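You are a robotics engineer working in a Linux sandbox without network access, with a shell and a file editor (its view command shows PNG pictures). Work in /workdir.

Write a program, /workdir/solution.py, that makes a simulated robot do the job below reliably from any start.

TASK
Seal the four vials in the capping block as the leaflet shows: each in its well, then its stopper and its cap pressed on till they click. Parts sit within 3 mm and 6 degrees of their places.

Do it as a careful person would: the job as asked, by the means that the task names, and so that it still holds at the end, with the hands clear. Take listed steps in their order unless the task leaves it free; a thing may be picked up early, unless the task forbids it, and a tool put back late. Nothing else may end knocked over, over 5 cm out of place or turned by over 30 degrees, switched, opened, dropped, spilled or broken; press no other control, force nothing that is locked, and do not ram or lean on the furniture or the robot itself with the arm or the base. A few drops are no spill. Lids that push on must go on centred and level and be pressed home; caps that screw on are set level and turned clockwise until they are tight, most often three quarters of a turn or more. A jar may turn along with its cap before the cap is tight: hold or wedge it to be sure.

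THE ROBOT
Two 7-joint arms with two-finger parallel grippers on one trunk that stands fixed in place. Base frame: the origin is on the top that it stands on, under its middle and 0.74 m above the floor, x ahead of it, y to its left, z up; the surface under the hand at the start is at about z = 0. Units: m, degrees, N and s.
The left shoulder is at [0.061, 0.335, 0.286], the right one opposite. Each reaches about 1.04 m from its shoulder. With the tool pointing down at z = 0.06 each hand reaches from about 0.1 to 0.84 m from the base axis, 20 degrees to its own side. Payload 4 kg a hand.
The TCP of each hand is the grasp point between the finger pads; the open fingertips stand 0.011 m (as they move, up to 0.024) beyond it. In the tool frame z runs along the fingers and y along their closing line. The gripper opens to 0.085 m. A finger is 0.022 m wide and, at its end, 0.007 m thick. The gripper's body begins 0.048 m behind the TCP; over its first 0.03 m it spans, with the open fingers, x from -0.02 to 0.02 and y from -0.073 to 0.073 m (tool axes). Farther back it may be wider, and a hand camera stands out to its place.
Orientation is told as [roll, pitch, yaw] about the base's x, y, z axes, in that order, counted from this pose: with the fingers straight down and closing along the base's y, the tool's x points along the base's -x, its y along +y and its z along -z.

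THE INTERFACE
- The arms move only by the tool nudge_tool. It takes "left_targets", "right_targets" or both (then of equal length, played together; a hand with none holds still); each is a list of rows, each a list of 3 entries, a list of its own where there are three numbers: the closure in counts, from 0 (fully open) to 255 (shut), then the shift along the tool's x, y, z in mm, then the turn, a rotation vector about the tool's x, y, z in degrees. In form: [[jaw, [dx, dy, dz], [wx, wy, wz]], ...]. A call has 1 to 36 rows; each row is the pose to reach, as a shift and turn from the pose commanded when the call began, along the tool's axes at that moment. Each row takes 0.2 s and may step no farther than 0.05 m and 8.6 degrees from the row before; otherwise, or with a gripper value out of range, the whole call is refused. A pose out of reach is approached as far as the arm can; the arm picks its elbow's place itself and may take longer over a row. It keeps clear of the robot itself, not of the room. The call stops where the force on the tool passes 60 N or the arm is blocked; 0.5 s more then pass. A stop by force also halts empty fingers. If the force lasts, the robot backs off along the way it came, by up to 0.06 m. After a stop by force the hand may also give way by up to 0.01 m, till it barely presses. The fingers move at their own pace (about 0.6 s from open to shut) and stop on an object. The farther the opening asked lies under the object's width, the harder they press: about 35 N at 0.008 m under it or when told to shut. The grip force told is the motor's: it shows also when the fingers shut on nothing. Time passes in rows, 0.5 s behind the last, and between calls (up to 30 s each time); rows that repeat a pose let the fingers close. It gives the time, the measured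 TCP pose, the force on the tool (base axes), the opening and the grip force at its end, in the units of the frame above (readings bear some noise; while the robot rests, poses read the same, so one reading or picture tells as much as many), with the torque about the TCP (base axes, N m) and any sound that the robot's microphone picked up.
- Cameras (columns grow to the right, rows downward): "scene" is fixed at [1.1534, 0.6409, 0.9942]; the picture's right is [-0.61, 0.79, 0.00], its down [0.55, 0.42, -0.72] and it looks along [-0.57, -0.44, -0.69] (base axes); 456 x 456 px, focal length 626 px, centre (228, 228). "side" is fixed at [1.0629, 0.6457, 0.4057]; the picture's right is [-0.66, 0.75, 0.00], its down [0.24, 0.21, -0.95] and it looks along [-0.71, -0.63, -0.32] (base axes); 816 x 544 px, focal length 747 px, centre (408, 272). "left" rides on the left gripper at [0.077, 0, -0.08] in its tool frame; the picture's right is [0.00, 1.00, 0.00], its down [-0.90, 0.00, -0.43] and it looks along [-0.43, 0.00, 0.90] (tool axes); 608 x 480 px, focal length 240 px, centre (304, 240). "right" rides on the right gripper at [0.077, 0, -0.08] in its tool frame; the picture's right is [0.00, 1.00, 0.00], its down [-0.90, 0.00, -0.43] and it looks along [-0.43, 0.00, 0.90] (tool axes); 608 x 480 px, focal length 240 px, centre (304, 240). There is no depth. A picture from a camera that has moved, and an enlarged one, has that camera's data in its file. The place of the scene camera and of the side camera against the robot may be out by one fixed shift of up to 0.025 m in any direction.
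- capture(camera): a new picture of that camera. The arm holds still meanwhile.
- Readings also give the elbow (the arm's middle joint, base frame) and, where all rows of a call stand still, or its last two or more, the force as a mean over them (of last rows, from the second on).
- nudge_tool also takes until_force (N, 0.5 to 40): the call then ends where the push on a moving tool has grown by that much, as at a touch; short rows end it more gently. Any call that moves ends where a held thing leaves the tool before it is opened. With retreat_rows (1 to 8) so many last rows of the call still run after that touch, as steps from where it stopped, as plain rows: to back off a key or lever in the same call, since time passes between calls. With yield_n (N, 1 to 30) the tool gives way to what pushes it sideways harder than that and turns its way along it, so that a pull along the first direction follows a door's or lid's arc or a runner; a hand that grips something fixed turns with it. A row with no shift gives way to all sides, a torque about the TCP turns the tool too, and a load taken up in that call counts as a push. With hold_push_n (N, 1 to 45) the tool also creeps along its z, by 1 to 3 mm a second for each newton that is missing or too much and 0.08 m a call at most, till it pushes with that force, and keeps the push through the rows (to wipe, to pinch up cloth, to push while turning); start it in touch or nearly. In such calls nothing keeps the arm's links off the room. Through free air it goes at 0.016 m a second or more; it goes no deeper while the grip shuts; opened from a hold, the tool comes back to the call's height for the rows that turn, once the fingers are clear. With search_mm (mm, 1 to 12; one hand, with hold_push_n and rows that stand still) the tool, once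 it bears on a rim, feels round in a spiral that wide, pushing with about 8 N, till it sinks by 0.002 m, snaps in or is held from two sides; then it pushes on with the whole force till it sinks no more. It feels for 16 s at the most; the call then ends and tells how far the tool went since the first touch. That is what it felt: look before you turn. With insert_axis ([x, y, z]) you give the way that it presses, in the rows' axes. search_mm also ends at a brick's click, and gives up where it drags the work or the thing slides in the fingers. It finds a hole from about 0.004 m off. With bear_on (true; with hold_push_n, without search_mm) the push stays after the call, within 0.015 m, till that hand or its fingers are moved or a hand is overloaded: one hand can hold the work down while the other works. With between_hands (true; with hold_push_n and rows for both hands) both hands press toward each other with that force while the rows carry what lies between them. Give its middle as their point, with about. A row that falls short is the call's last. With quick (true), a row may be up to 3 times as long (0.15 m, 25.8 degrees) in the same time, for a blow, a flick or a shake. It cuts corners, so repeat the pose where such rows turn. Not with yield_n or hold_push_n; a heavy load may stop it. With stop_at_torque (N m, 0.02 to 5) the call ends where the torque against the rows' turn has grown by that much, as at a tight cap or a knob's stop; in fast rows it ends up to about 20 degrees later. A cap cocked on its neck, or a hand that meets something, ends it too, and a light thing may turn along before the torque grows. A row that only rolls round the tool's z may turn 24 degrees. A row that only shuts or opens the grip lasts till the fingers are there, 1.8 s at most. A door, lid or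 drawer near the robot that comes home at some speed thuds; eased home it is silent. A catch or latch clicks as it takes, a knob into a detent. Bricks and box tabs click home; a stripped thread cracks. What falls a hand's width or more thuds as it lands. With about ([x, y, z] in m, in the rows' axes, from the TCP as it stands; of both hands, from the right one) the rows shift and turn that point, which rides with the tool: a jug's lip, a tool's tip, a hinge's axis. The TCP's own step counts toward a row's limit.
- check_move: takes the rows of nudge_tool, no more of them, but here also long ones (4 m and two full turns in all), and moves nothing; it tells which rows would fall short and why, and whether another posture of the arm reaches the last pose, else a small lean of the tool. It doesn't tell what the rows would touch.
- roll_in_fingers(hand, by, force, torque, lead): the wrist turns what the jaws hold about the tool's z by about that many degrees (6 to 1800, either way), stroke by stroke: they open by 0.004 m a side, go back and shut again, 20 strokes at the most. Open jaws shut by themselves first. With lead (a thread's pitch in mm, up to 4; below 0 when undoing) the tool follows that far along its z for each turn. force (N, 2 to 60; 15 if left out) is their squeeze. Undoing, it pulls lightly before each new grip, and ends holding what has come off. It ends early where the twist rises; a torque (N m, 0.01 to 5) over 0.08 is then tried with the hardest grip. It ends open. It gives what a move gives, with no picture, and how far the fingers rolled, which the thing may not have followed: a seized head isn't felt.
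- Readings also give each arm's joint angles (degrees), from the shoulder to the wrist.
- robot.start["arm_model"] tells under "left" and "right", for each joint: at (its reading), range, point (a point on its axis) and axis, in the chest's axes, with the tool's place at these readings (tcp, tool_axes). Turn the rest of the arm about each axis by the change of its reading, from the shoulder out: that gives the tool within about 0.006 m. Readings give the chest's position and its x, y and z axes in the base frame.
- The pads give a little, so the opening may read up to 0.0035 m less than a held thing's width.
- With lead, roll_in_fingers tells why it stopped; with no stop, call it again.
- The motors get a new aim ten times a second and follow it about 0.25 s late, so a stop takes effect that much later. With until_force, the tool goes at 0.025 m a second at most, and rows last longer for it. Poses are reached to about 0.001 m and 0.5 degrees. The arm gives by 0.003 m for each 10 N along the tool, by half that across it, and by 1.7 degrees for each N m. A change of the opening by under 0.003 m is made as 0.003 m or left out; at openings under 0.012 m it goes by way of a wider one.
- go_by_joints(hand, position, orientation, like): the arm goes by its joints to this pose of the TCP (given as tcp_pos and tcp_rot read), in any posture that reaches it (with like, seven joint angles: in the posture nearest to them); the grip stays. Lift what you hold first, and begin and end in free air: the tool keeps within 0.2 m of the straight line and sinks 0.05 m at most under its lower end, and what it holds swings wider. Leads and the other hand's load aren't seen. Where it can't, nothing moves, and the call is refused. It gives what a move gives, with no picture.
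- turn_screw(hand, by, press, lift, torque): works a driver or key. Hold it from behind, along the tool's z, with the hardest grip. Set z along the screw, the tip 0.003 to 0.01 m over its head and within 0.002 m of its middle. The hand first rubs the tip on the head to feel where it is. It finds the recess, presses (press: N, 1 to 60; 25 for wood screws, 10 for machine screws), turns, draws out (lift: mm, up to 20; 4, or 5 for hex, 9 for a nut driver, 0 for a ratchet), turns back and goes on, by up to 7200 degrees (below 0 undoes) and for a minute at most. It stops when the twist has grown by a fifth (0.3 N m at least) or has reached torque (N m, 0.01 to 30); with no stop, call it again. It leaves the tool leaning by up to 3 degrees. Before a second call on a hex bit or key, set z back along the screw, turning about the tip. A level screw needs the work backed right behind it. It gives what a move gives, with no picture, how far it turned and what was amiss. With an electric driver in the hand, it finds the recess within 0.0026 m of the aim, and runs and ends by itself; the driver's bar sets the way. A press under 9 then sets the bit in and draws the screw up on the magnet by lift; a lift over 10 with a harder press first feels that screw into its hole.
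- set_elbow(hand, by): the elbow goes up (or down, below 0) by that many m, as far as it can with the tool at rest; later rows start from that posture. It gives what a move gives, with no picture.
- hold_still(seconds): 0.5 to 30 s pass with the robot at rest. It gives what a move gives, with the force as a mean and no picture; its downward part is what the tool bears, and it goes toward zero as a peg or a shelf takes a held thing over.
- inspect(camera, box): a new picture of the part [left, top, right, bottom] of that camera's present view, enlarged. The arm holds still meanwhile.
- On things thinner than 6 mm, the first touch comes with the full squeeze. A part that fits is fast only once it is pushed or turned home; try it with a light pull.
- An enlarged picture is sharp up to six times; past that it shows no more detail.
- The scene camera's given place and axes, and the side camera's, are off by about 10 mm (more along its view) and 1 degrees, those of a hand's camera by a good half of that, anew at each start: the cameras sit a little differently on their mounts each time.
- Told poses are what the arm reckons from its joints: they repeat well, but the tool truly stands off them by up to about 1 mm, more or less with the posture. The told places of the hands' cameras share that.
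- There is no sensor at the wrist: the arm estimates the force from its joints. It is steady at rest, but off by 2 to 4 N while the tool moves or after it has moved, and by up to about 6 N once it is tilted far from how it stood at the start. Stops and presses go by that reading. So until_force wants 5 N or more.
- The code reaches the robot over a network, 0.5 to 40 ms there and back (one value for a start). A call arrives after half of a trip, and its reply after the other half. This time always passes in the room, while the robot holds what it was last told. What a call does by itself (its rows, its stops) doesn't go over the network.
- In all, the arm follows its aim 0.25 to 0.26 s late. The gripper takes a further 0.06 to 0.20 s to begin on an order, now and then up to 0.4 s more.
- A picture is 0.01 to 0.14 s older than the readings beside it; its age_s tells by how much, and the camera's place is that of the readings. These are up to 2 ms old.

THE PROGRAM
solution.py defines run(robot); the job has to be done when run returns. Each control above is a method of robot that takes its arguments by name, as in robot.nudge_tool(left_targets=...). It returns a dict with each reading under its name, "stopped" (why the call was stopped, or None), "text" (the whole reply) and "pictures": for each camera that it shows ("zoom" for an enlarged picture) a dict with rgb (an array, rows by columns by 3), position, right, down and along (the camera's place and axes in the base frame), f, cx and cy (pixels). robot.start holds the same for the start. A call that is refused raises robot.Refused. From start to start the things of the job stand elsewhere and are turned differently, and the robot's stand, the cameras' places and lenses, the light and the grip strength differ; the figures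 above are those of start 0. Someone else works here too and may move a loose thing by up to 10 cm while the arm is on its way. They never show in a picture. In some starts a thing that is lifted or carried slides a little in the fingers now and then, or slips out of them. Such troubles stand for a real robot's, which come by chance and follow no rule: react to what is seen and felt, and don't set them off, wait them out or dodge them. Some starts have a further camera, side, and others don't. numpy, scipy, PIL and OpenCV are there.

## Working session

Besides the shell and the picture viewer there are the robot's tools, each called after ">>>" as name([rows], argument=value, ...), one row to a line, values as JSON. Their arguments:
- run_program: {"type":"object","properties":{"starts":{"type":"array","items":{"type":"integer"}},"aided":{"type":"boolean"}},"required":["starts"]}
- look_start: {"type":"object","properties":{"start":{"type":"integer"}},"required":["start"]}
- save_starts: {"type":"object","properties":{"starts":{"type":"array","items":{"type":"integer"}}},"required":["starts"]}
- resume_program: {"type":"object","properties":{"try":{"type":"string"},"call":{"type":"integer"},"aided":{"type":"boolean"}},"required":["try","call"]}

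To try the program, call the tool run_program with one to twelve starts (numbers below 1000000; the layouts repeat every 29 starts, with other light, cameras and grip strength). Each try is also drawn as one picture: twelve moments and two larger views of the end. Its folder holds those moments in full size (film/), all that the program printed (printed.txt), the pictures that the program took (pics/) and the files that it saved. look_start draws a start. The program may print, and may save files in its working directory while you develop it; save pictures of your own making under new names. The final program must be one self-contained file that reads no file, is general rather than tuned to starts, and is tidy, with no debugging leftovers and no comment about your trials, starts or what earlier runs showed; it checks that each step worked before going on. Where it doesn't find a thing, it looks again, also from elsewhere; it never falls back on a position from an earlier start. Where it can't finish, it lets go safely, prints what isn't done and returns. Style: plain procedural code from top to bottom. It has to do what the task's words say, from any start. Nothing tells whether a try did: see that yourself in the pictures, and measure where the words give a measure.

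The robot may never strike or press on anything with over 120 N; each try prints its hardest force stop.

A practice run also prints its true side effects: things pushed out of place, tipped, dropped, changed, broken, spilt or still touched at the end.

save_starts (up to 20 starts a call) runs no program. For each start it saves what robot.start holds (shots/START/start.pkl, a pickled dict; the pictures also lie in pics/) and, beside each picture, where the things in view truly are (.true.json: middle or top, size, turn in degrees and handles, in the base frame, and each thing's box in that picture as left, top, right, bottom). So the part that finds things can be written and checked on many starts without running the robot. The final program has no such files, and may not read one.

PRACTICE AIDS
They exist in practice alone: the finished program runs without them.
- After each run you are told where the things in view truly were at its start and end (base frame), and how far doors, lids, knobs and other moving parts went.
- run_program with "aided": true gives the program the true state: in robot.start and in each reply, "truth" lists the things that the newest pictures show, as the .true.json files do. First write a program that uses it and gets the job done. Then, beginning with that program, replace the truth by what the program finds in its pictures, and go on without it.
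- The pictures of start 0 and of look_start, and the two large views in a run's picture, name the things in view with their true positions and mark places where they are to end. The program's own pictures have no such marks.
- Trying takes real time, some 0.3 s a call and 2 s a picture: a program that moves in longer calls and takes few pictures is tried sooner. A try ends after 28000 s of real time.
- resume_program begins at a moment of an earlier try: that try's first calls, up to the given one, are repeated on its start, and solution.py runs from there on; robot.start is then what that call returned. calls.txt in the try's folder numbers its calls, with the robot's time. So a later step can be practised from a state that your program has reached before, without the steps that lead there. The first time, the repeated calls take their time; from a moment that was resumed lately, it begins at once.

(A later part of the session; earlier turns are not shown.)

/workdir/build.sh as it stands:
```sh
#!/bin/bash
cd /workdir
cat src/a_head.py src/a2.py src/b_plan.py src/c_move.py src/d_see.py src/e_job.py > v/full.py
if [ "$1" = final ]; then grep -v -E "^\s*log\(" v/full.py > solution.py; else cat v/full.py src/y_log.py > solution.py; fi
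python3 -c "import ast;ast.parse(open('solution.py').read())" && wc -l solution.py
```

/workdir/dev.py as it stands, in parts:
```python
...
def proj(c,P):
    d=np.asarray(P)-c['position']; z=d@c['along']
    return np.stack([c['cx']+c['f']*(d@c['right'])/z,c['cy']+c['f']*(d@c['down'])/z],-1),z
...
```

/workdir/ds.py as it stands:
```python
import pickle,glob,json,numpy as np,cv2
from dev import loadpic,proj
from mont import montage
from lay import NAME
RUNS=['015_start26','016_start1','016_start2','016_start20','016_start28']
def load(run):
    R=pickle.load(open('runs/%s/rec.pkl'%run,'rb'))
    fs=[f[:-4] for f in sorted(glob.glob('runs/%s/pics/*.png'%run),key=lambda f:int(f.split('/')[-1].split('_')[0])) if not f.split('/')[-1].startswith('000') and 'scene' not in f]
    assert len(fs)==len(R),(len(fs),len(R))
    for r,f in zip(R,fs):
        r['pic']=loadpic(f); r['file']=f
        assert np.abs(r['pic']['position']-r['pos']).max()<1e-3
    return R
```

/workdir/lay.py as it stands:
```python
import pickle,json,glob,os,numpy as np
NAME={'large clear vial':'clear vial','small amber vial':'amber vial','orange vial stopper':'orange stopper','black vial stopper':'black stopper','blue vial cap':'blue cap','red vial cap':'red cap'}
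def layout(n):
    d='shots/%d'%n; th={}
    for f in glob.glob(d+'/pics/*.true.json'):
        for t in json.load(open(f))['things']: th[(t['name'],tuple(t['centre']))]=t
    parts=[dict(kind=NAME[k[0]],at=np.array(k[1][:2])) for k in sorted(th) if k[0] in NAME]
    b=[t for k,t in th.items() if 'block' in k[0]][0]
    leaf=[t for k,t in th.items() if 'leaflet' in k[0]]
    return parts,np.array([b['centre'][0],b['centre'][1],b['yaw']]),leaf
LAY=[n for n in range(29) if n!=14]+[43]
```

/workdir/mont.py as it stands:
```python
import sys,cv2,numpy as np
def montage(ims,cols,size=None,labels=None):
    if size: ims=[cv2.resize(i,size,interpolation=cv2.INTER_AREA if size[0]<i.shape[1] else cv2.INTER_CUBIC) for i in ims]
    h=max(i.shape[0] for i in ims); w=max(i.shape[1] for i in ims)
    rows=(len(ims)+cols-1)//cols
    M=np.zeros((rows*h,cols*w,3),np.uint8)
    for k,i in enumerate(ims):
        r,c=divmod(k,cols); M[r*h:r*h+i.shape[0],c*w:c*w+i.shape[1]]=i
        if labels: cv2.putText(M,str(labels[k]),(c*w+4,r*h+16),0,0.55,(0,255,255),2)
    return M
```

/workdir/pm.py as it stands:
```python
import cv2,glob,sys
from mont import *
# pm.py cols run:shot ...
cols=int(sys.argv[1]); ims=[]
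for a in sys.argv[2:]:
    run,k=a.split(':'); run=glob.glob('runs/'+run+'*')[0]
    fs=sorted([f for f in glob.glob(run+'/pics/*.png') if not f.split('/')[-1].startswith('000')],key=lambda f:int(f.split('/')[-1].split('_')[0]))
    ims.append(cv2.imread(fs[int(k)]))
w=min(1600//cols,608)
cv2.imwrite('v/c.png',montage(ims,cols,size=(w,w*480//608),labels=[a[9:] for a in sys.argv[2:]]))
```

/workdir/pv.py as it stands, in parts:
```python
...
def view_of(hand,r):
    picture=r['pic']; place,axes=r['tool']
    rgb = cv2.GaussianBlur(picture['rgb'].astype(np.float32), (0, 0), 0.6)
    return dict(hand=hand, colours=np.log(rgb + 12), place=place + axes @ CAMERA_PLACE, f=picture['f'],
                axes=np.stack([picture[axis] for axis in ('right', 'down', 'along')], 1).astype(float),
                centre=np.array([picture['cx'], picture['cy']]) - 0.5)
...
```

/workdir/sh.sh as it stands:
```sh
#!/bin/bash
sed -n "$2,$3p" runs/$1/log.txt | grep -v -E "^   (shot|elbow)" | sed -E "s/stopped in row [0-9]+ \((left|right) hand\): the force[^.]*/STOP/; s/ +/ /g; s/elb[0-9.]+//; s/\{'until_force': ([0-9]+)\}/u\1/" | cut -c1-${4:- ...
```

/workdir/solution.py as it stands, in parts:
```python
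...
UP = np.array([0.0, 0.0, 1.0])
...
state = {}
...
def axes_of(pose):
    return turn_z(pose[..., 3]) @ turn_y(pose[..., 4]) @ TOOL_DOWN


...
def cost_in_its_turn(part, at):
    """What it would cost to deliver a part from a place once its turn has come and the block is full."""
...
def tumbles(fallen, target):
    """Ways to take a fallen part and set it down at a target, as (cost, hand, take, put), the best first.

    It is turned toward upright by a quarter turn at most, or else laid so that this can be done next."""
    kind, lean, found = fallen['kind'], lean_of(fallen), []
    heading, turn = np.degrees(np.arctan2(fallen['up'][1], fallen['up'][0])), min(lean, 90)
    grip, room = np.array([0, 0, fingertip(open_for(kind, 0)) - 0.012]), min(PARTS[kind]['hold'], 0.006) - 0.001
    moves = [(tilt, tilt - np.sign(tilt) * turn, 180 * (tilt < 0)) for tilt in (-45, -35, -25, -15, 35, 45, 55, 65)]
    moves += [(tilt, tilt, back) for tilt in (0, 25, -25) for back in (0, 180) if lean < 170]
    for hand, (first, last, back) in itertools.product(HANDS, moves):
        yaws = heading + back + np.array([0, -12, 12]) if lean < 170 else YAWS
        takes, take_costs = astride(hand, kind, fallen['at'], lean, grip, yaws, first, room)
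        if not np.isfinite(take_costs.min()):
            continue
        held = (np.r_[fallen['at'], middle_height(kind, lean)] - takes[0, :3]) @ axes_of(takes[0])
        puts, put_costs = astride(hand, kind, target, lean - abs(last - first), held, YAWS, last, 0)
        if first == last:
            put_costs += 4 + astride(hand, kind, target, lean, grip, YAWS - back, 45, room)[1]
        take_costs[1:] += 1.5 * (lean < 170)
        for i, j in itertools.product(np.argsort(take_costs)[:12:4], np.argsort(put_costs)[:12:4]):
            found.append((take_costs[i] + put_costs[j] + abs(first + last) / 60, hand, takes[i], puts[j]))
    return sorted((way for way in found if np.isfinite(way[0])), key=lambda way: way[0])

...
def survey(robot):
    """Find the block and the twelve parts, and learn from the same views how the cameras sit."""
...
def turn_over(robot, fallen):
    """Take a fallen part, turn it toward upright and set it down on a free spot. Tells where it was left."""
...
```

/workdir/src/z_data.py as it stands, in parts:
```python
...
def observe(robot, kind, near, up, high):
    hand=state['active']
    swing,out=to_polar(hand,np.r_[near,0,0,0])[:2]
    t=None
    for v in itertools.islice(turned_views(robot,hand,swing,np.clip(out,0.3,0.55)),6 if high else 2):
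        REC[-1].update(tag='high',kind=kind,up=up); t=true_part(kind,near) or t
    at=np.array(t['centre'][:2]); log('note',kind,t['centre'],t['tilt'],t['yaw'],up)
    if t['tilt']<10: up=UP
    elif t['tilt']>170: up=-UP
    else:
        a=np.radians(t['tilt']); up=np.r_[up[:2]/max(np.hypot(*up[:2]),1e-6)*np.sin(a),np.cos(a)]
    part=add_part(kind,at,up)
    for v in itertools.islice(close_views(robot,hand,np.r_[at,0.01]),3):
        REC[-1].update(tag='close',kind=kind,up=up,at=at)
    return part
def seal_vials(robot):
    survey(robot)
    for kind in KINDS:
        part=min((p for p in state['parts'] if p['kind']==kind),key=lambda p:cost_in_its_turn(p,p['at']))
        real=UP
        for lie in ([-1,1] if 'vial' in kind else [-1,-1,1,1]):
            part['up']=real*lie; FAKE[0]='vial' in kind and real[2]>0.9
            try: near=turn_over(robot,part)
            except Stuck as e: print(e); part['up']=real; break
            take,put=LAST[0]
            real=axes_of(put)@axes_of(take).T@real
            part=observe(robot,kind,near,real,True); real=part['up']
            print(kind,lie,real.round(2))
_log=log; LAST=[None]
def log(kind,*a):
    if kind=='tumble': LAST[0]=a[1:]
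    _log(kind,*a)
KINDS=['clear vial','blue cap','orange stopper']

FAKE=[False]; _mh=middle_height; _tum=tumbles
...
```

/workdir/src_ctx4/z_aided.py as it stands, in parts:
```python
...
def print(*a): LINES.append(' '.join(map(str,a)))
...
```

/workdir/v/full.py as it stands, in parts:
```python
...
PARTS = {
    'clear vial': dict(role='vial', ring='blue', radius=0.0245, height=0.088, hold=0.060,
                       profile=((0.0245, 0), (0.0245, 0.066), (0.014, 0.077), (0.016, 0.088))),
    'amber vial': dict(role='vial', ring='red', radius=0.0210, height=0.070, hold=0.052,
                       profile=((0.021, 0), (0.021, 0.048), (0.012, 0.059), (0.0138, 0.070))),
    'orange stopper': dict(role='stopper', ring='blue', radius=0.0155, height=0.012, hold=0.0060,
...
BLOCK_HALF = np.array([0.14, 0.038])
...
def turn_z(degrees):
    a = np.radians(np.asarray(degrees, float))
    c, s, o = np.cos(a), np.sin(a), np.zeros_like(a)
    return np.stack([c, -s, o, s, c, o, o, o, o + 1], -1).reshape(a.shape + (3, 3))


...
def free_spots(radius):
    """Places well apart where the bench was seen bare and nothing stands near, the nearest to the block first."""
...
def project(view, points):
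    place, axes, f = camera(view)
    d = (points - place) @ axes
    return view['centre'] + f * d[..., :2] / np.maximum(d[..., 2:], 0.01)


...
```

>>> run_program(starts=[0], aided=true)

```text
start 0: the program ran to its end; ended at 674 s after 505 calls; force stops 0; side effects: none; picture: runs/024_start0/film.png
truly, at the start (base frame, m): vial capping block middle [0.375, 0.1, 0.013], turned -180.0 degrees; large clear vial middle [0.501, -0.038, 0.044], turned 48.0 degrees; small amber vial middle [0.576, 0.259, 0.035], turned 58.0 degrees; small amber vial middle [0.699, 0.227, 0.035], turned 179.0 degrees; large clear vial middle [0.713, -0.037, 0.044], turned -5.0 degrees; orange vial stopper middle [0.517, 0.18, 0.006], turned 51.0 degrees; blue vial cap middle [0.27, -0.052, 0.007], turned -53.0 degrees; black vial stopper middle [0.134, -0.035, 0.006], turned 95.0 degrees; red vial cap middle [0.27, 0.203, 0.007], turned 113.0 degrees; black vial stopper middle [0.073, 0.067, 0.006], turned -173.0 degrees; red vial cap middle [0.184, 0.105, 0.007], turned 78.0 degrees; orange vial stopper middle [0.012, -0.083, 0.006], turned 58.0 degrees; blue vial cap middle [0.406, 0.195, 0.007], turned -58.0 degrees; vial sealing leaflet middle [0.39, -0.241, 0.133], turned -174.0 degrees
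truly, at the end (base frame, m): vial capping block middle [0.375, 0.1, 0.013], turned -180.0 degrees; large clear vial middle [0.58, 0.0, 0.044], turned 67.0 degrees; small amber vial middle [0.576, 0.259, 0.035], turned 58.0 degrees; small amber vial middle [0.699, 0.227, 0.035], turned 179.0 degrees; large clear vial middle [0.713, -0.037, 0.044], turned -5.0 degrees; orange vial stopper middle [0.621, 0.08, 0.006], turned -94.0 degrees; blue vial cap middle [0.27, -0.052, 0.007], turned -53.0 degrees; black vial stopper middle [0.134, -0.035, 0.006], turned 95.0 degrees; red vial cap middle [0.27, 0.203, 0.007], turned 113.0 degrees; black vial stopper middle [0.073, 0.067, 0.006], turned -173.0 degrees; red vial cap middle [0.184, 0.105, 0.007], turned 78.0 degrees; orange vial stopper middle [0.012, -0.083, 0.006], turned 58.0 degrees; blue vial cap middle [0.38, -0.04, 0.007], turned 174.0 degrees
clear vial -1 [0. 1. 0.]
clear vial 1 [0. 0. 1.]
blue cap -1 [-0.92  0.38  0.  ]
blue cap -1 [-0.87 -0.5   0.  ]
blue cap 1 [0. 0. 1.]
blue cap 1 [0. 0. 1.]
orange stopper -1 [0. 0. 1.]
orange stopper -1 [0. 0. 1.]
orange stopper 1 [0. 0. 1.]
orange stopper 1 [0. 0. 1.]
Not done in well 1: vial, stopper, cap
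Not done in well 2: vial, stopper, cap
Not done in well 3: vial, stopper, cap
Not done in well 4: vial, stopper, cap
```

```bash
cd /workdir && grep -E -A7 "TUMBLE |NOTE" runs/024_start0/log.txt | grep -E "TUMBLE |NOTE|until|n1 .*g3|stopped" | sed -E "s/stopped in row [0-9]+ \((left|right) hand\): the force[^.]*/STOP/; s/ +/ /g; s/elb[0-9.]+//; s/\{'until_force': ([0-9]+)\}/u\1/; s/F\[.*\] w/w/" | cut -c1-120; python3 - <<'EOF'
from ds import *
R=load('024_start0'); print([(k,r['kind'][0]) for k,r in enumerate(R) if r.get('tag')=='close'])
EOF
```

```text
 TUMBLE right [ 0.5 -0.03 0.06 -82.5 -45. ] [ 0.38 -0.03 0.03 90. 45. ]
 115.5 r n9 u12 -> [ 0.499 -0.031 0.062 -82.5 -45. ] err [-0.4 -0.4 0.1] w0.0696 g0  
 116.6 r n1 -> [ 0.499 -0.031 0.062 -82.5 -45. ] err [0.1 0.1 0.2] w0.0488 g35  
 NOTE clear vial [0.38 -0.05 0.02] 90 180.00 [0. 1. 0.]
 TUMBLE right [ 0.38 -0.05 0.03 90. 45. ] [ 0.58 0.01 0.05 -67.5 -45. ]
 171.5 r n9 u12 -> [ 0.382 -0.047 0.031 90. 45. ] err [ 0.1 0.3 -0.9] w0.0691 g0  
 172.6 r n1 -> [ 0.382 -0.047 0.031 90. 45. ] err [0. 0.3 0.4] w0.0483 g35  
 185.8 r n7 u7 -> [ 0.578 0.006 0.046 -67.5 -45. ] err [-0.3 0. 3.9] w0.0483 g35  STOP
 NOTE clear vial [0.58 0.00 0.04] 0 67.00 [ 0. -0. 1.]
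 TUMBLE left [ 0.41 0.2 0.03 -135. -45. ] [ 0.6 0.09 0.03 157.5 45. ]
 238.3 l n9 u12 -> [ 0.41 0.201 0.027 -135. -45. ] err [ 0.2 -0.4 -0.2] w0.0560 g0  
 239.4 l n1 -> [ 0.41 0.201 0.027 -135. -45. ] err [ 0.2 -0.4 -0.3] w0.0365 g34  
 250.8 l n7 u7 -> [ 0.602 0.087 0.021 157.5 45. ] err [-0. 0.2 3.5] w0.0365 g35  STOP
 NOTE blue cap [0.62 0.08 0.02] 90 -112.00 [-0.924 0.383 0. ]
 TUMBLE left [ 0.62 0.08 0.03 157.5 25. ] [ 0.38 -0.04 0.03 -150. 25. ]
 291.0 l n9 u12 -> [ 0.618 0.085 0.028 157.5 25. ] err [-1.1 0.2 -0.5] w0.0557 g0  
 292.1 l n1 -> [ 0.618 0.085 0.028 157.5 25. ] err [-0.6 0.2 -0.3] w0.0360 g35  
 302.4 l n7 u7 -> [ 0.376 -0.042 0.024 -150. 25. ] err [0.4 0.1 3.5] w0.0360 g35  STOP
 NOTE blue cap [0.38 -0.04 0.02] 90 -60.00 [-0.866 -0.5 0. ]
 TUMBLE left [ 0.37 -0.04 0.03 30. -45. ] [ 0.62 0.15 0.02 -90. 45. ]
 347.4 l n9 u12 -> [ 0.374 -0.044 0.027 30. -45. ] err [ 0.3 0.3 -0.3] w0.0557 g0  
 348.5 l n1 -> [ 0.374 -0.044 0.027 30. -45. ] err [ 0.3 0.3 -0.4] w0.0360 g36  
 362.0 l n7 u7 -> [ 0.62 0.151 0.02 -90. 45. ] err [0.4 0.1 4.1] w0.0360 g34  STOP
 NOTE blue cap [0.62 0.16 0.01] 0 174.00 [0. 0. 1.]
 TUMBLE left [ 0.62 0.16 0.03 180. 0. ] [ 0.38 -0.04 0.03 -180. 0. ]
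 406.7 l n9 u12 -> [ 0.618 0.158 0.026 180. 0. ] err [ 0.7 -0.5 -0. ] w0.0557 g0  
 407.8 l n1 -> [ 0.618 0.158 0.026 180. 0. ] err [ 0.7 -0.5 -0.2] w0.0360 g35  
 415.6 l n7 u7 -> [ 0.38 -0.04 0.022 -180. 0. ] err [-0.2 -0.1 3.6] w0.0360 g35  STOP
 NOTE blue cap [0.38 -0.04 0.01] 0 174.00 [0. 0. 1.]
 TUMBLE right [ 0.51 0.18 0.03 -37.5 -45. ] [ 0.6 0.15 0.02 -142.5 45. ]
 464.7 r n9 u12 -> [ 0.51 0.185 0.029 -37.5 -45. ] err [-0.7 -0.7 0.1] w0.0515 g0  
 465.8 r n1 -> [ 0.51 0.185 0.029 -37.5 -45. ] err [-0.7 -0.5 0.5] w0.0296 g34  
 477.4 r n7 u7 -> [ 0.601 0.146 0.02 -142.5 45. ] err [0.5 0.3 4.2] w0.0296 g35  
 NOTE orange stopper [0.64 0.17 0.01] 0 -80.00 [-0.793 -0.609 0. ]
 TUMBLE right [ 0.64 0.16 0.03 -75. 45. ] [ 0.6 0.1 0.02 -45. -45. ]
 517.1 r n9 u12 -> [ 0.637 0.16 0.029 -75. 45. ] err [0.4 0. 1.5] w0.0509 g0  
 518.2 r n1 -> [ 0.637 0.16 0.029 -75. 45. ] err [0.9 0.1 1.7] w0.0291 g34  
 526.6 r n7 u7 -> [ 0.603 0.097 0.02 -45. -45. ] err [-0.1 0.1 4. ] w0.0291 g34  
 NOTE orange stopper [0.63 0.07 0.01] 0 -56.00 [-0.707 0.707 0. ]
 TUMBLE left [0.632 0.066 0.028 0. 0. ] [ 0.62 0.16 0.03 -90. 0. ]
 573.0 l n9 u12 -> [0.632 0.066 0.028 0. 0. ] err [ 0.5 0.5 -1. ] w0.0515 g0  
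 574.1 l n1 -> [0.632 0.066 0.028 0. 0. ] err [ 0.4 0.6 -0.1] w0.0288 g35  
 NOTE orange stopper [0.62 0.16 0.01] 0 -146.00 [0. 0. 1.]
 TUMBLE left [ 0.62 0.16 0.03 180. 0. ] [ 0.62 0.08 0.03 -127.5 0. ]
 632.1 l n9 u12 -> [ 0.62 0.16 0.028 180. 0. ] err [-0.7 -0.1 -0.1] w0.0515 g0  
 633.2 l n1 -> [ 0.62 0.16 0.028 180. 0. ] err [-0.7 0. 0. ] w0.0288 g34  
 640.8 l n7 u7 -> [ 0.62 0.08 0.024 -127.5 0. ] err [-0.5 0.7 3.6] w0.0288 g35  STOP
 NOTE orange stopper [0.62 0.08 0.01] 0 -94.00 [0. 0. 1.]
[(26, 'c'), (27, 'c'), (28, 'c'), (35, 'c'), (36, 'c'), (37, 'c'), (44, 'b'), (45, 'b'), (46, 'b'), (53, 'b'), (54, 'b'), (55, 'b'), (62, 'b'), (63, 'b'), (64, 'b'), (71, 'b'), (72, 'b'), (73, 'b'), (80, 'o'), (81, 'o'), (88, 'o'), (89, 'o'), (90, 'o'), (97, 'o'), (98, 'o'), (99, 'o'), (106, 'o'), (107, 'o'), (108, 'o')]
```

```bash
cd /workdir && python3 - <<'EOF'
s=open('/workdir/src/z_data.py').read()
i=s.index('def seal_vials'); j=s.index('_log=log')
s=s[:i]+'''def seal_vials(robot):
    survey(robot)
    for kind in KINDS[int(abs(robot.start['left_tcp_pos'][0])*1e4)%1]:
        part=min((p for p in state['parts'] if p['kind']==kind),key=lambda p:cost_in_its_turn(p,p['at']))
        real=UP
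        for goal in ([0] if 'vial' in kind else [-1]):
          for _ in range(3):
            lie=1 if goal==1 else -1
            part['up']=real*lie; FAKE[0]='vial' in kind and real[2]>0.9; MOST[0]=112 if 'stopper' in kind and lie<0 else 90
            try: near=turn_over(robot,part)
            except Stuck as e: print(e); part['up']=real; break
            take,put=LAST[0]
            real=axes_of(put)@axes_of(take).T@real
            part=observe(robot,kind,near,real,True); real=part['up']
            print(kind,lie,real.round(2))
            if abs(real[2]-goal)<0.1: break
MOST=[90]
'''+s[j:]
s=s.replace("KINDS=['clear vial','blue cap','orange stopper']","KINDS=[['red cap','black stopper','orange stopper','blue cap','amber vial','clear vial']]").replace("6 if high else 2","4")
open('/workdir/src/z_data.py','w').write(s)
EOF
./build.sh; sed -i 's/min(lean, 90)/min(lean, MOST[0])/' solution.py; cat src/z_data.py >> solution.py; python3 pm.py 3 024_start0:26 024_start0:27 024_start0:21 024_start0:44 024_start0:54 024_start0:64
```

```text
1465 solution.py
```

View /workdir/v/c.png

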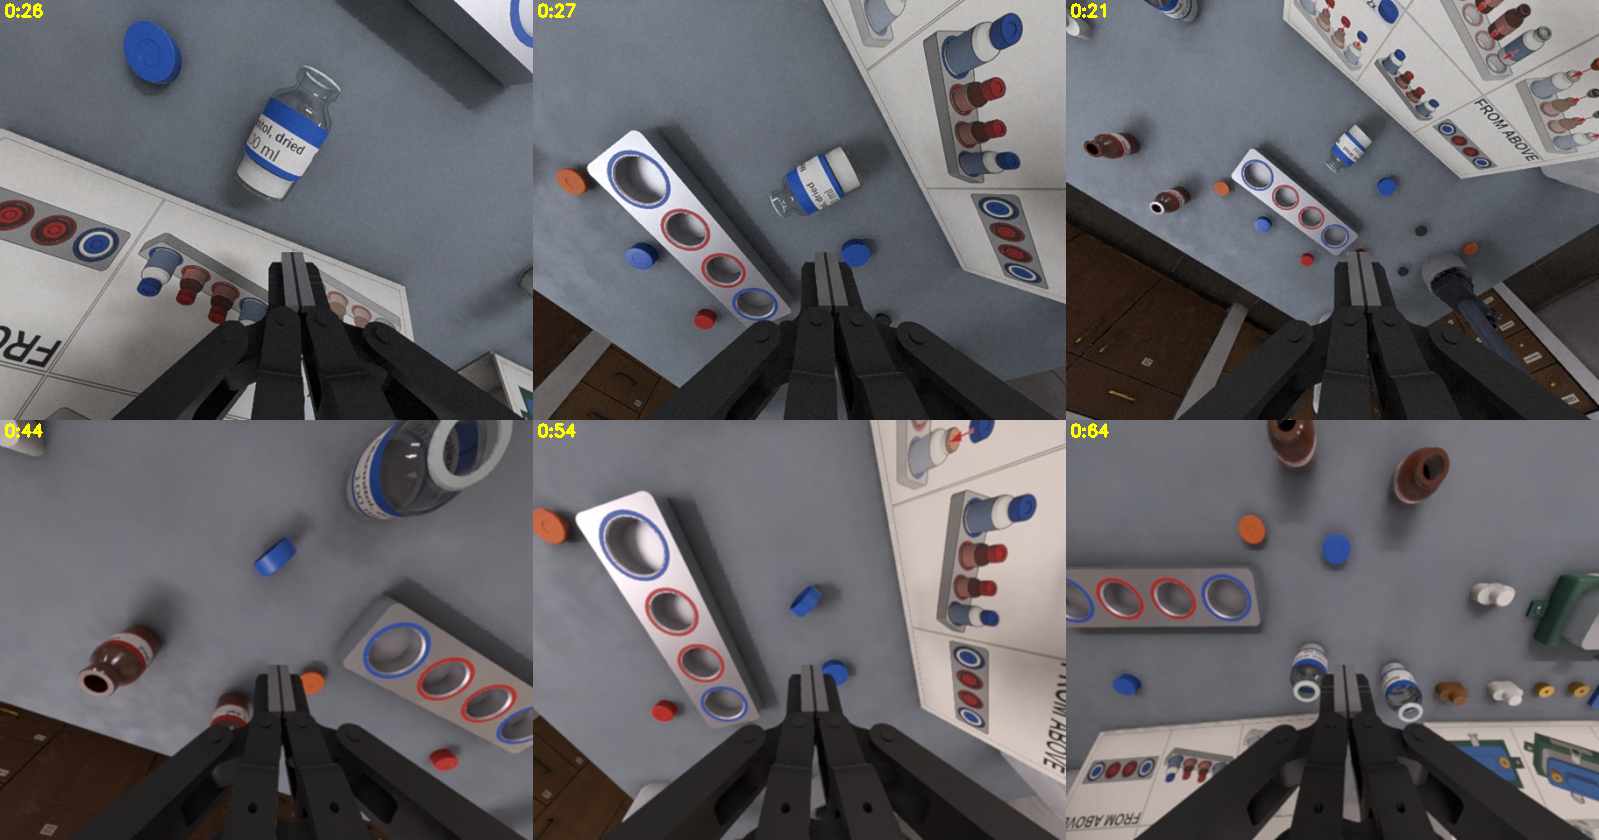

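>>> run_program(starts=[1,21,26], aided=true)

```text
start 1: the program ran to its end; ended at 519 s after 375 calls; force stops 0; side effects: none; picture: runs/025_start1/film.png
truly, at the start (base frame, m): vial capping block middle [0.363, 0.098, 0.013], turned -178.0 degrees; large clear vial middle [0.627, 0.076, 0.044], turned 127.0 degrees; small amber vial middle [0.422, 0.199, 0.035], turned 82.0 degrees; small amber vial middle [0.746, 0.237, 0.035], turned 70.0 degrees; large clear vial middle [0.727, 0.021, 0.044], turned 11.0 degrees; orange vial stopper middle [0.337, 0.184, 0.006], turned 167.0 degrees; blue vial cap middle [0.402, -0.058, 0.007], turned -104.0 degrees; black vial stopper middle [0.495, -0.097, 0.006], turned -61.0 degrees; red vial cap middle [0.24, -0.042, 0.007], turned -108.0 degrees; black vial stopper middle [0.175, 0.126, 0.006], turned 19.0 degrees; red vial cap middle [0.138, -0.041, 0.007], turned 121.0 degrees; orange vial stopper middle [0.091, 0.118, 0.006], turned 128.0 degrees; blue vial cap middle [0.256, 0.203, 0.007], turned 160.0 degrees; vial sealing leaflet middle [0.428, -0.25, 0.133], turned 174.0 degrees; cracked brown pump rotor middle [0.815, -0.07, 0.018], turned -180.0 degrees
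truly, at the end (base frame, m): vial capping block middle [0.363, 0.098, 0.013], turned -178.0 degrees; large clear vial middle [0.627, 0.076, 0.044], turned 127.0 degrees; small amber vial middle [0.529, 0.195, 0.021], turned -53.0 degrees; small amber vial middle [0.746, 0.237, 0.035], turned 70.0 degrees; large clear vial middle [0.727, 0.021, 0.044], turned 11.0 degrees; orange vial stopper middle [0.337, 0.184, 0.006], turned 167.0 degrees; blue vial cap middle [0.402, -0.058, 0.007], turned -104.0 degrees; black vial stopper middle [0.549, -0.008, 0.006], turned 132.0 degrees; red vial cap middle [0.303, -0.041, 0.007], turned 127.0 degrees; black vial stopper middle [0.175, 0.126, 0.006], turned 19.0 degrees; red vial cap middle [0.138, -0.041, 0.007], turned 121.0 degrees; orange vial stopper middle [0.091, 0.118, 0.006], turned 128.0 degrees; blue vial cap middle [0.661, 0.161, 0.007], turned 174.0 degrees
red cap -1 [-0.79 -0.61  0.  ]
red cap -1 [ 0.97 -0.26  0.  ]
red cap -1 [-0. -0. -1.]
black stopper -1 [-0. -0. -1.]
no way to stand the fallen orange stopper up
blue cap -1 [-0.99  0.13  0.  ]
blue cap -1 [-0.13  0.99  0.  ]
blue cap -1 [-0. -0. -1.]
amber vial -1 [0.79 0.61 0.  ]
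no way to stand the fallen clear vial up
Not done in well 1: vial, stopper, cap
Not done in well 2: vial, stopper, cap
Not done in well 3: vial, stopper, cap
Not done in well 4: vial, stopper, cap

start 21: the program ran to its end; ended at 594 s after 393 calls; force stops 0; side effects: none; picture: runs/025_start21/film.png
truly, at the start (base frame, m): vial capping block middle [0.221, -0.033, 0.013], turned -86.0 degrees; large clear vial middle [0.158, 0.204, 0.044], turned -76.0 degrees; small amber vial middle [0.229, 0.326, 0.035], turned -148.0 degrees; small amber vial middle [0.323, 0.022, 0.035], turned -170.0 degrees; large clear vial middle [0.393, 0.31, 0.044], turned 16.0 degrees; orange vial stopper middle [0.412, 0.034, 0.006], turned 117.0 degrees; blue vial cap middle [0.318, -0.324, 0.007], turned -85.0 degrees; black vial stopper middle [0.336, -0.091, 0.006], turned 105.0 degrees; red vial cap middle [0.34, -0.199, 0.007], turned 95.0 degrees; black vial stopper middle [0.326, -0.043, 0.006], turned -176.0 degrees; red vial cap middle [-0.017, -0.154, 0.007], turned -171.0 degrees; orange vial stopper middle [0.199, -0.222, 0.006], turned -135.0 degrees; blue vial cap middle [0.173, -0.285, 0.007], turned 143.0 degrees; vial sealing leaflet middle [0.554, 0.008, 0.133], turned -87.0 degrees
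truly, at the end (base frame, m): vial capping block middle [0.221, -0.033, 0.013], turned -86.0 degrees; large clear vial middle [0.158, 0.204, 0.044], turned -76.0 degrees; small amber vial middle [0.229, 0.326, 0.035], turned -148.0 degrees; small amber vial middle [0.094, -0.109, 0.02], turned 53.0 degrees; large clear vial middle [0.341, 0.11, 0.024], turned 7.0 degrees; orange vial stopper middle [0.412, 0.034, 0.006], turned 117.0 degrees; blue vial cap middle [0.263, -0.279, 0.007], turned -125.0 degrees; black vial stopper middle [0.336, -0.091, 0.006], turned 105.0 degrees; red vial cap middle [0.299, 0.277, 0.007], turned -89.0 degrees; black vial stopper middle [0.326, -0.043, 0.006], turned -176.0 degrees; red vial cap middle [-0.017, -0.154, 0.007], turned -171.0 degrees; orange vial stopper middle [0.199, -0.222, 0.006], turned -135.0 degrees; blue vial cap middle [0.173, -0.285, 0.007], turned 143.0 degrees; syrup pump leaflet middle [0.549, 0.595, 0.133], turned -90.0 degrees; brass pump nut middle [0.37, 0.635, 0.007], turned 180.0 degrees; brass pump nut middle [0.37, 0.575, 0.007], turned 180.0 degrees
red cap -1 [ 0.87 -0.5   0.  ]
red cap -1 [ 0.5  -0.87  0.  ]
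red cap -1 [-0. -0. -1.]
no way to stand the fallen black stopper up
no way to stand the fallen orange stopper up
blue cap -1 [ 0.87 -0.5   0.  ]
blue cap -1 [0.5  0.87 0.  ]
blue cap -1 [-0. -0. -1.]
amber vial -1 [ 0.79 -0.61 -0.02]
clear vial -1 [-0.13  0.99  0.  ]
Not done in well 1: vial, stopper, cap
Not done in well 2: vial, stopper, cap
Not done in well 3: vial, stopper, cap
Not done in well 4: vial, stopper, cap

start 26: the program ran to its end; ended at 114 s after 85 calls; force stops 0; side effects: none; picture: runs/025_start26/film.png
truly, at the start (base frame, m): vial capping block middle [0.2, -0.025, 0.013], turned -90.0 degrees; large clear vial middle [0.32, 0.163, 0.044], turned -138.0 degrees; small amber vial middle [0.198, 0.243, 0.035], turned -164.0 degrees; small amber vial middle [0.14, 0.17, 0.035], turned 141.0 degrees; large clear vial middle [0.347, 0.283, 0.044], turned -65.0 degrees; orange vial stopper middle [0.105, 0.076, 0.006], turned -84.0 degrees; blue vial cap middle [0.336, -0.131, 0.007], turned -40.0 degrees; black vial stopper middle [0.273, 0.311, 0.006], turned 120.0 degrees; red vial cap middle [0.384, 0.012, 0.007], turned 37.0 degrees; black vial stopper middle [0.126, -0.18, 0.006], turned -68.0 degrees; red vial cap middle [0.054, -0.091, 0.007], turned 159.0 degrees; orange vial stopper middle [0.31, -0.039, 0.006], turned 145.0 degrees; blue vial cap middle [0.288, 0.035, 0.007], turned -155.0 degrees; vial sealing leaflet middle [0.536, -0.052, 0.133], turned -92.0 degrees; cracked brown pump rotor middle [0.37, 0.415, 0.018], turned -90.0 degrees
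truly, at the end (base frame, m): vial capping block middle [0.2, -0.025, 0.013], turned -90.0 degrees; large clear vial middle [0.32, 0.163, 0.044], turned -138.0 degrees; small amber vial middle [0.198, 0.243, 0.035], turned -164.0 degrees; small amber vial middle [0.14, 0.17, 0.035], turned 141.0 degrees; large clear vial middle [0.347, 0.283, 0.044], turned -65.0 degrees; orange vial stopper middle [0.105, 0.076, 0.006], turned -84.0 degrees; blue vial cap middle [0.336, -0.131, 0.007], turned -40.0 degrees; black vial stopper middle [0.273, 0.311, 0.006], turned 120.0 degrees; red vial cap middle [0.384, 0.012, 0.007], turned 37.0 degrees; black vial stopper middle [0.126, -0.18, 0.006], turned -68.0 degrees; red vial cap middle [0.054, -0.091, 0.007], turned 159.0 degrees; orange vial stopper middle [0.31, -0.039, 0.006], turned 145.0 degrees; blue vial cap middle [0.288, 0.035, 0.007], turned -155.0 degrees; syrup pump leaflet middle [0.549, 0.595, 0.133], turned -90.0 degrees; brass pump nut middle [0.37, 0.635, 0.007], turned 180.0 degrees; brass pump nut middle [0.37, 0.575, 0.007], turned 180.0 degrees
no way to stand the fallen red cap up
no way to stand the fallen black stopper up
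no way to stand the fallen orange stopper up
no way to stand the fallen blue cap up
no way to stand the fallen amber vial up
no way to stand the fallen clear vial up
Not done in well 1: vial, stopper, cap
Not done in well 2: vial, stopper, cap
Not done in well 3: vial, stopper, cap
Not done in well 4: vial, stopper, cap
```

```bash
cd /workdir && grep -h TUMBLES runs/025_start*/log.txt | grep -F "[]" | sed -E 's/ +/ /g' | cut -c1-90; python3 - <<'EOF'
from ds import *
ims=[];lab=[]
for run in ('025_start1','025_start21'):
    R=load(run)
    for k,r in enumerate(R):
        if r.get('tag')=='close' and (r['up'][2]<-0.9 or 'amber' in r['kind']):
            u=proj(r['pic'],np.r_[r['at'],0.01]).ravel().astype(int); h=36 if 'vial' not in r['kind'] else 70
            im=cv2.copyMakeBorder(cv2.imread(r['file']+'.png'),h,h,h,h,cv2.BORDER_CONSTANT)[u[1]:u[1]+2*h,u[0]:u[0]+2*h]
            ims.append(cv2.resize(im,(200,200),interpolation=cv2.INTER_CUBIC)); lab.append('%s:%d'%(run[9:],k))
cv2.imwrite('v/c.png',montage(ims,7,size=(200,200),labels=lab))
EOF
```

```text
 TUMBLES orange stopper [0.336 0.183] [-0. -0. -1.] 2 []
 TUMBLES clear vial [0.626 0.077] [-0. -0. -1.] 0 []
 TUMBLES black stopper [ 0.336 -0.091] [-0. -0. -1.] 6 []
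 TUMBLES orange stopper [ 0.2 -0.221] [-0. -0. -1.] 6 []
 TUMBLES red cap [0.384 0.013] [-0. -0. -1.] 0 []
 TUMBLES black stopper [0.275 0.31 ] [-0. -0. -1.] 0 []
 TUMBLES orange stopper [ 0.31 -0.038] [-0. -0. -1.] 0 []
 TUMBLES blue cap [ 0.337 -0.131] [-0. -0. -1.] 0 []
 TUMBLES amber vial [0.142 0.171] [-0. -0. -1.] 0 []
 TUMBLES clear vial [0.32 0.163] [-0. -0. -1.] 0 []Traceback (most recent call last):
  File "<stdin>", line 7, in <module>
AttributeError: 'tuple' object has no attribute 'ravel'
```

View /workdir/v/c.png

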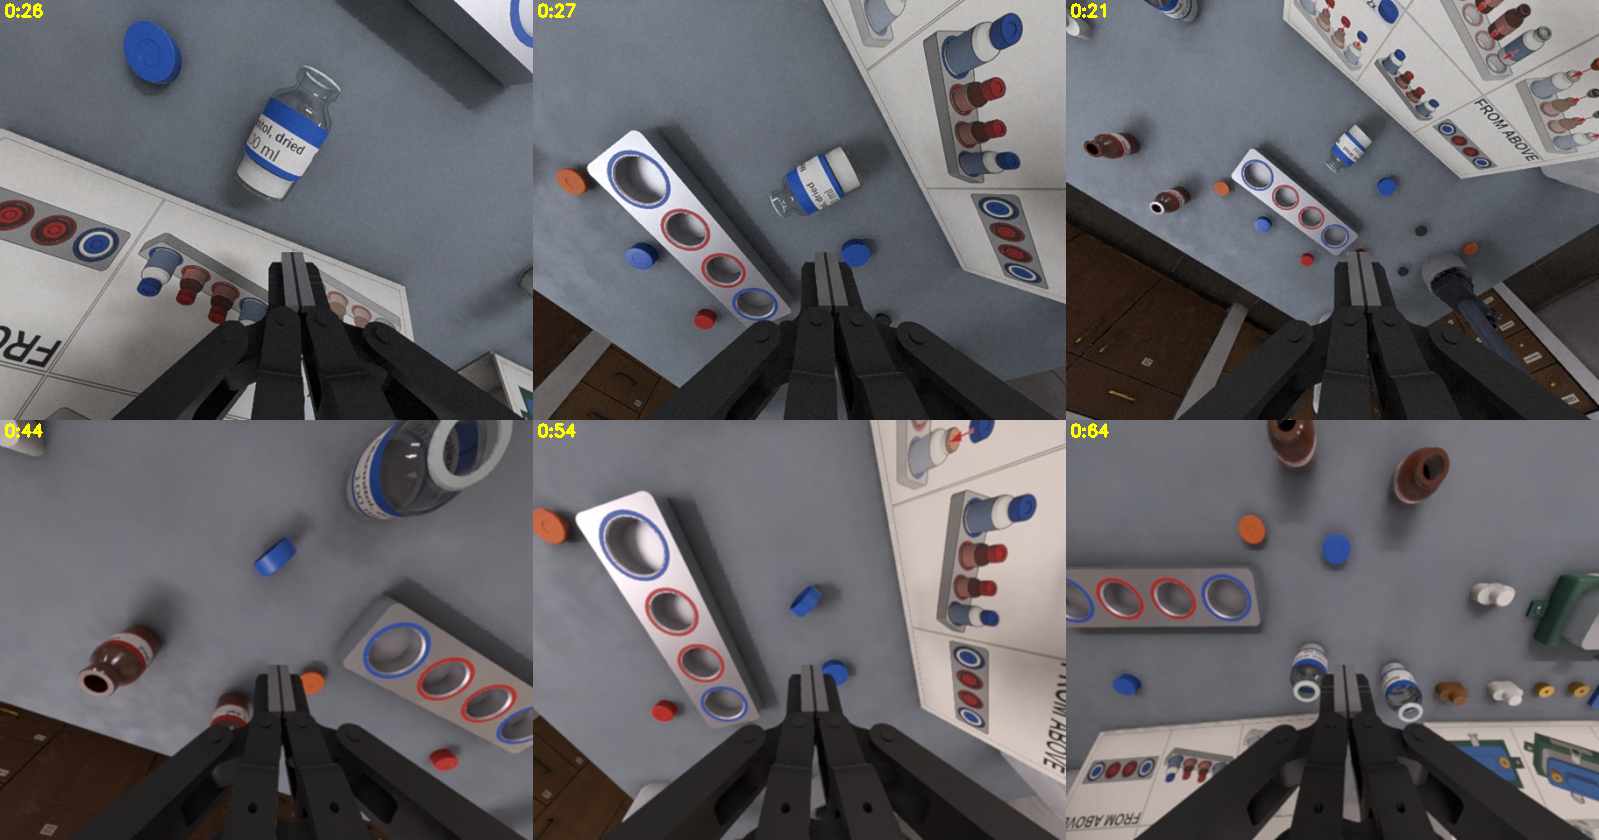

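```bash
cd /workdir && python3 - <<'EOF'
from pv import *
ims=[];lab=[]
for run in ('025_start1','025_start21'):
    R=load(run)
    for k,r in enumerate(R):
        if r.get('tag')=='close' and (r['up'][2]<-0.9 or 'amber' in r['kind']):
            state['mount']=r['mount']; u=project(view_of(r['hand'],r),np.r_[r['at'],0.01]).astype(int); h=36 if 'vial' not in r['kind'] else 70
            im=cv2.copyMakeBorder(cv2.imread(r['file']+'.png'),h,h,h,h,cv2.BORDER_CONSTANT)[u[1]:u[1]+2*h,u[0]:u[0]+2*h]
            ims.append(cv2.resize(im,(180,180),interpolation=cv2.INTER_CUBIC)); lab.append('%s:%d'%(run[9:],k))
cv2.imwrite('v/c.png',montage(ims,7,size=(180,180),labels=lab))
for run in ['025_start26','025_start1']+[r[5:] for r in sorted(glob.glob('runs/022*'))]:
    R=load(run); r=next(r for r in R if len(r['parts'])==12); n=R.index(r) if 0 else 12
    state.update(mount=r['mount'],block=r['block'],done=[0]*4,parts=[dict(kind=k,at=a,size=(PARTS[k]['radius'],PARTS[k]['height'])) for k,a in r['parts']],overview=[view_of(x['hand'],x) for x in R[:12]])
    b=state['block']; state['area']=ConvexHull([p['at'] for p in state['parts']]+[[0,0]]+[b[:2]+turn_z(b[2])[:2,:2]@(BLOCK_HALF*[i,j]) for i in(-1,1) for j in(-1,1)]).equations
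    a=[len(free_spots(x)) for x in (0.015,0.025,0.035)]
    keep=sample; sample=lambda v,p:p*0; c=[len(free_spots(x)) for x in (0.015,0.025,0.035)]; sample=keep
    print(run,a,c)
EOF
```

```text
025_start26 [1, 0, 0] [1, 0, 0]
025_start1 [3, 3, 3] [3, 3, 3]
022_start36 [1, 0, 0] [1, 0, 0]
022_start38 [3, 2, 1] [3, 2, 1]
022_start44 [6, 4, 3] [6, 4, 3]
022_start48 [1, 0, 0] [1, 0, 0]
022_start49 [5, 4, 2] [5, 4, 2]
022_start52 [2, 2, 2] [2, 2, 2]
022_start54 [7, 6, 6] [7, 6, 6]
022_start57 [7, 2, 2] [7, 2, 2]
```

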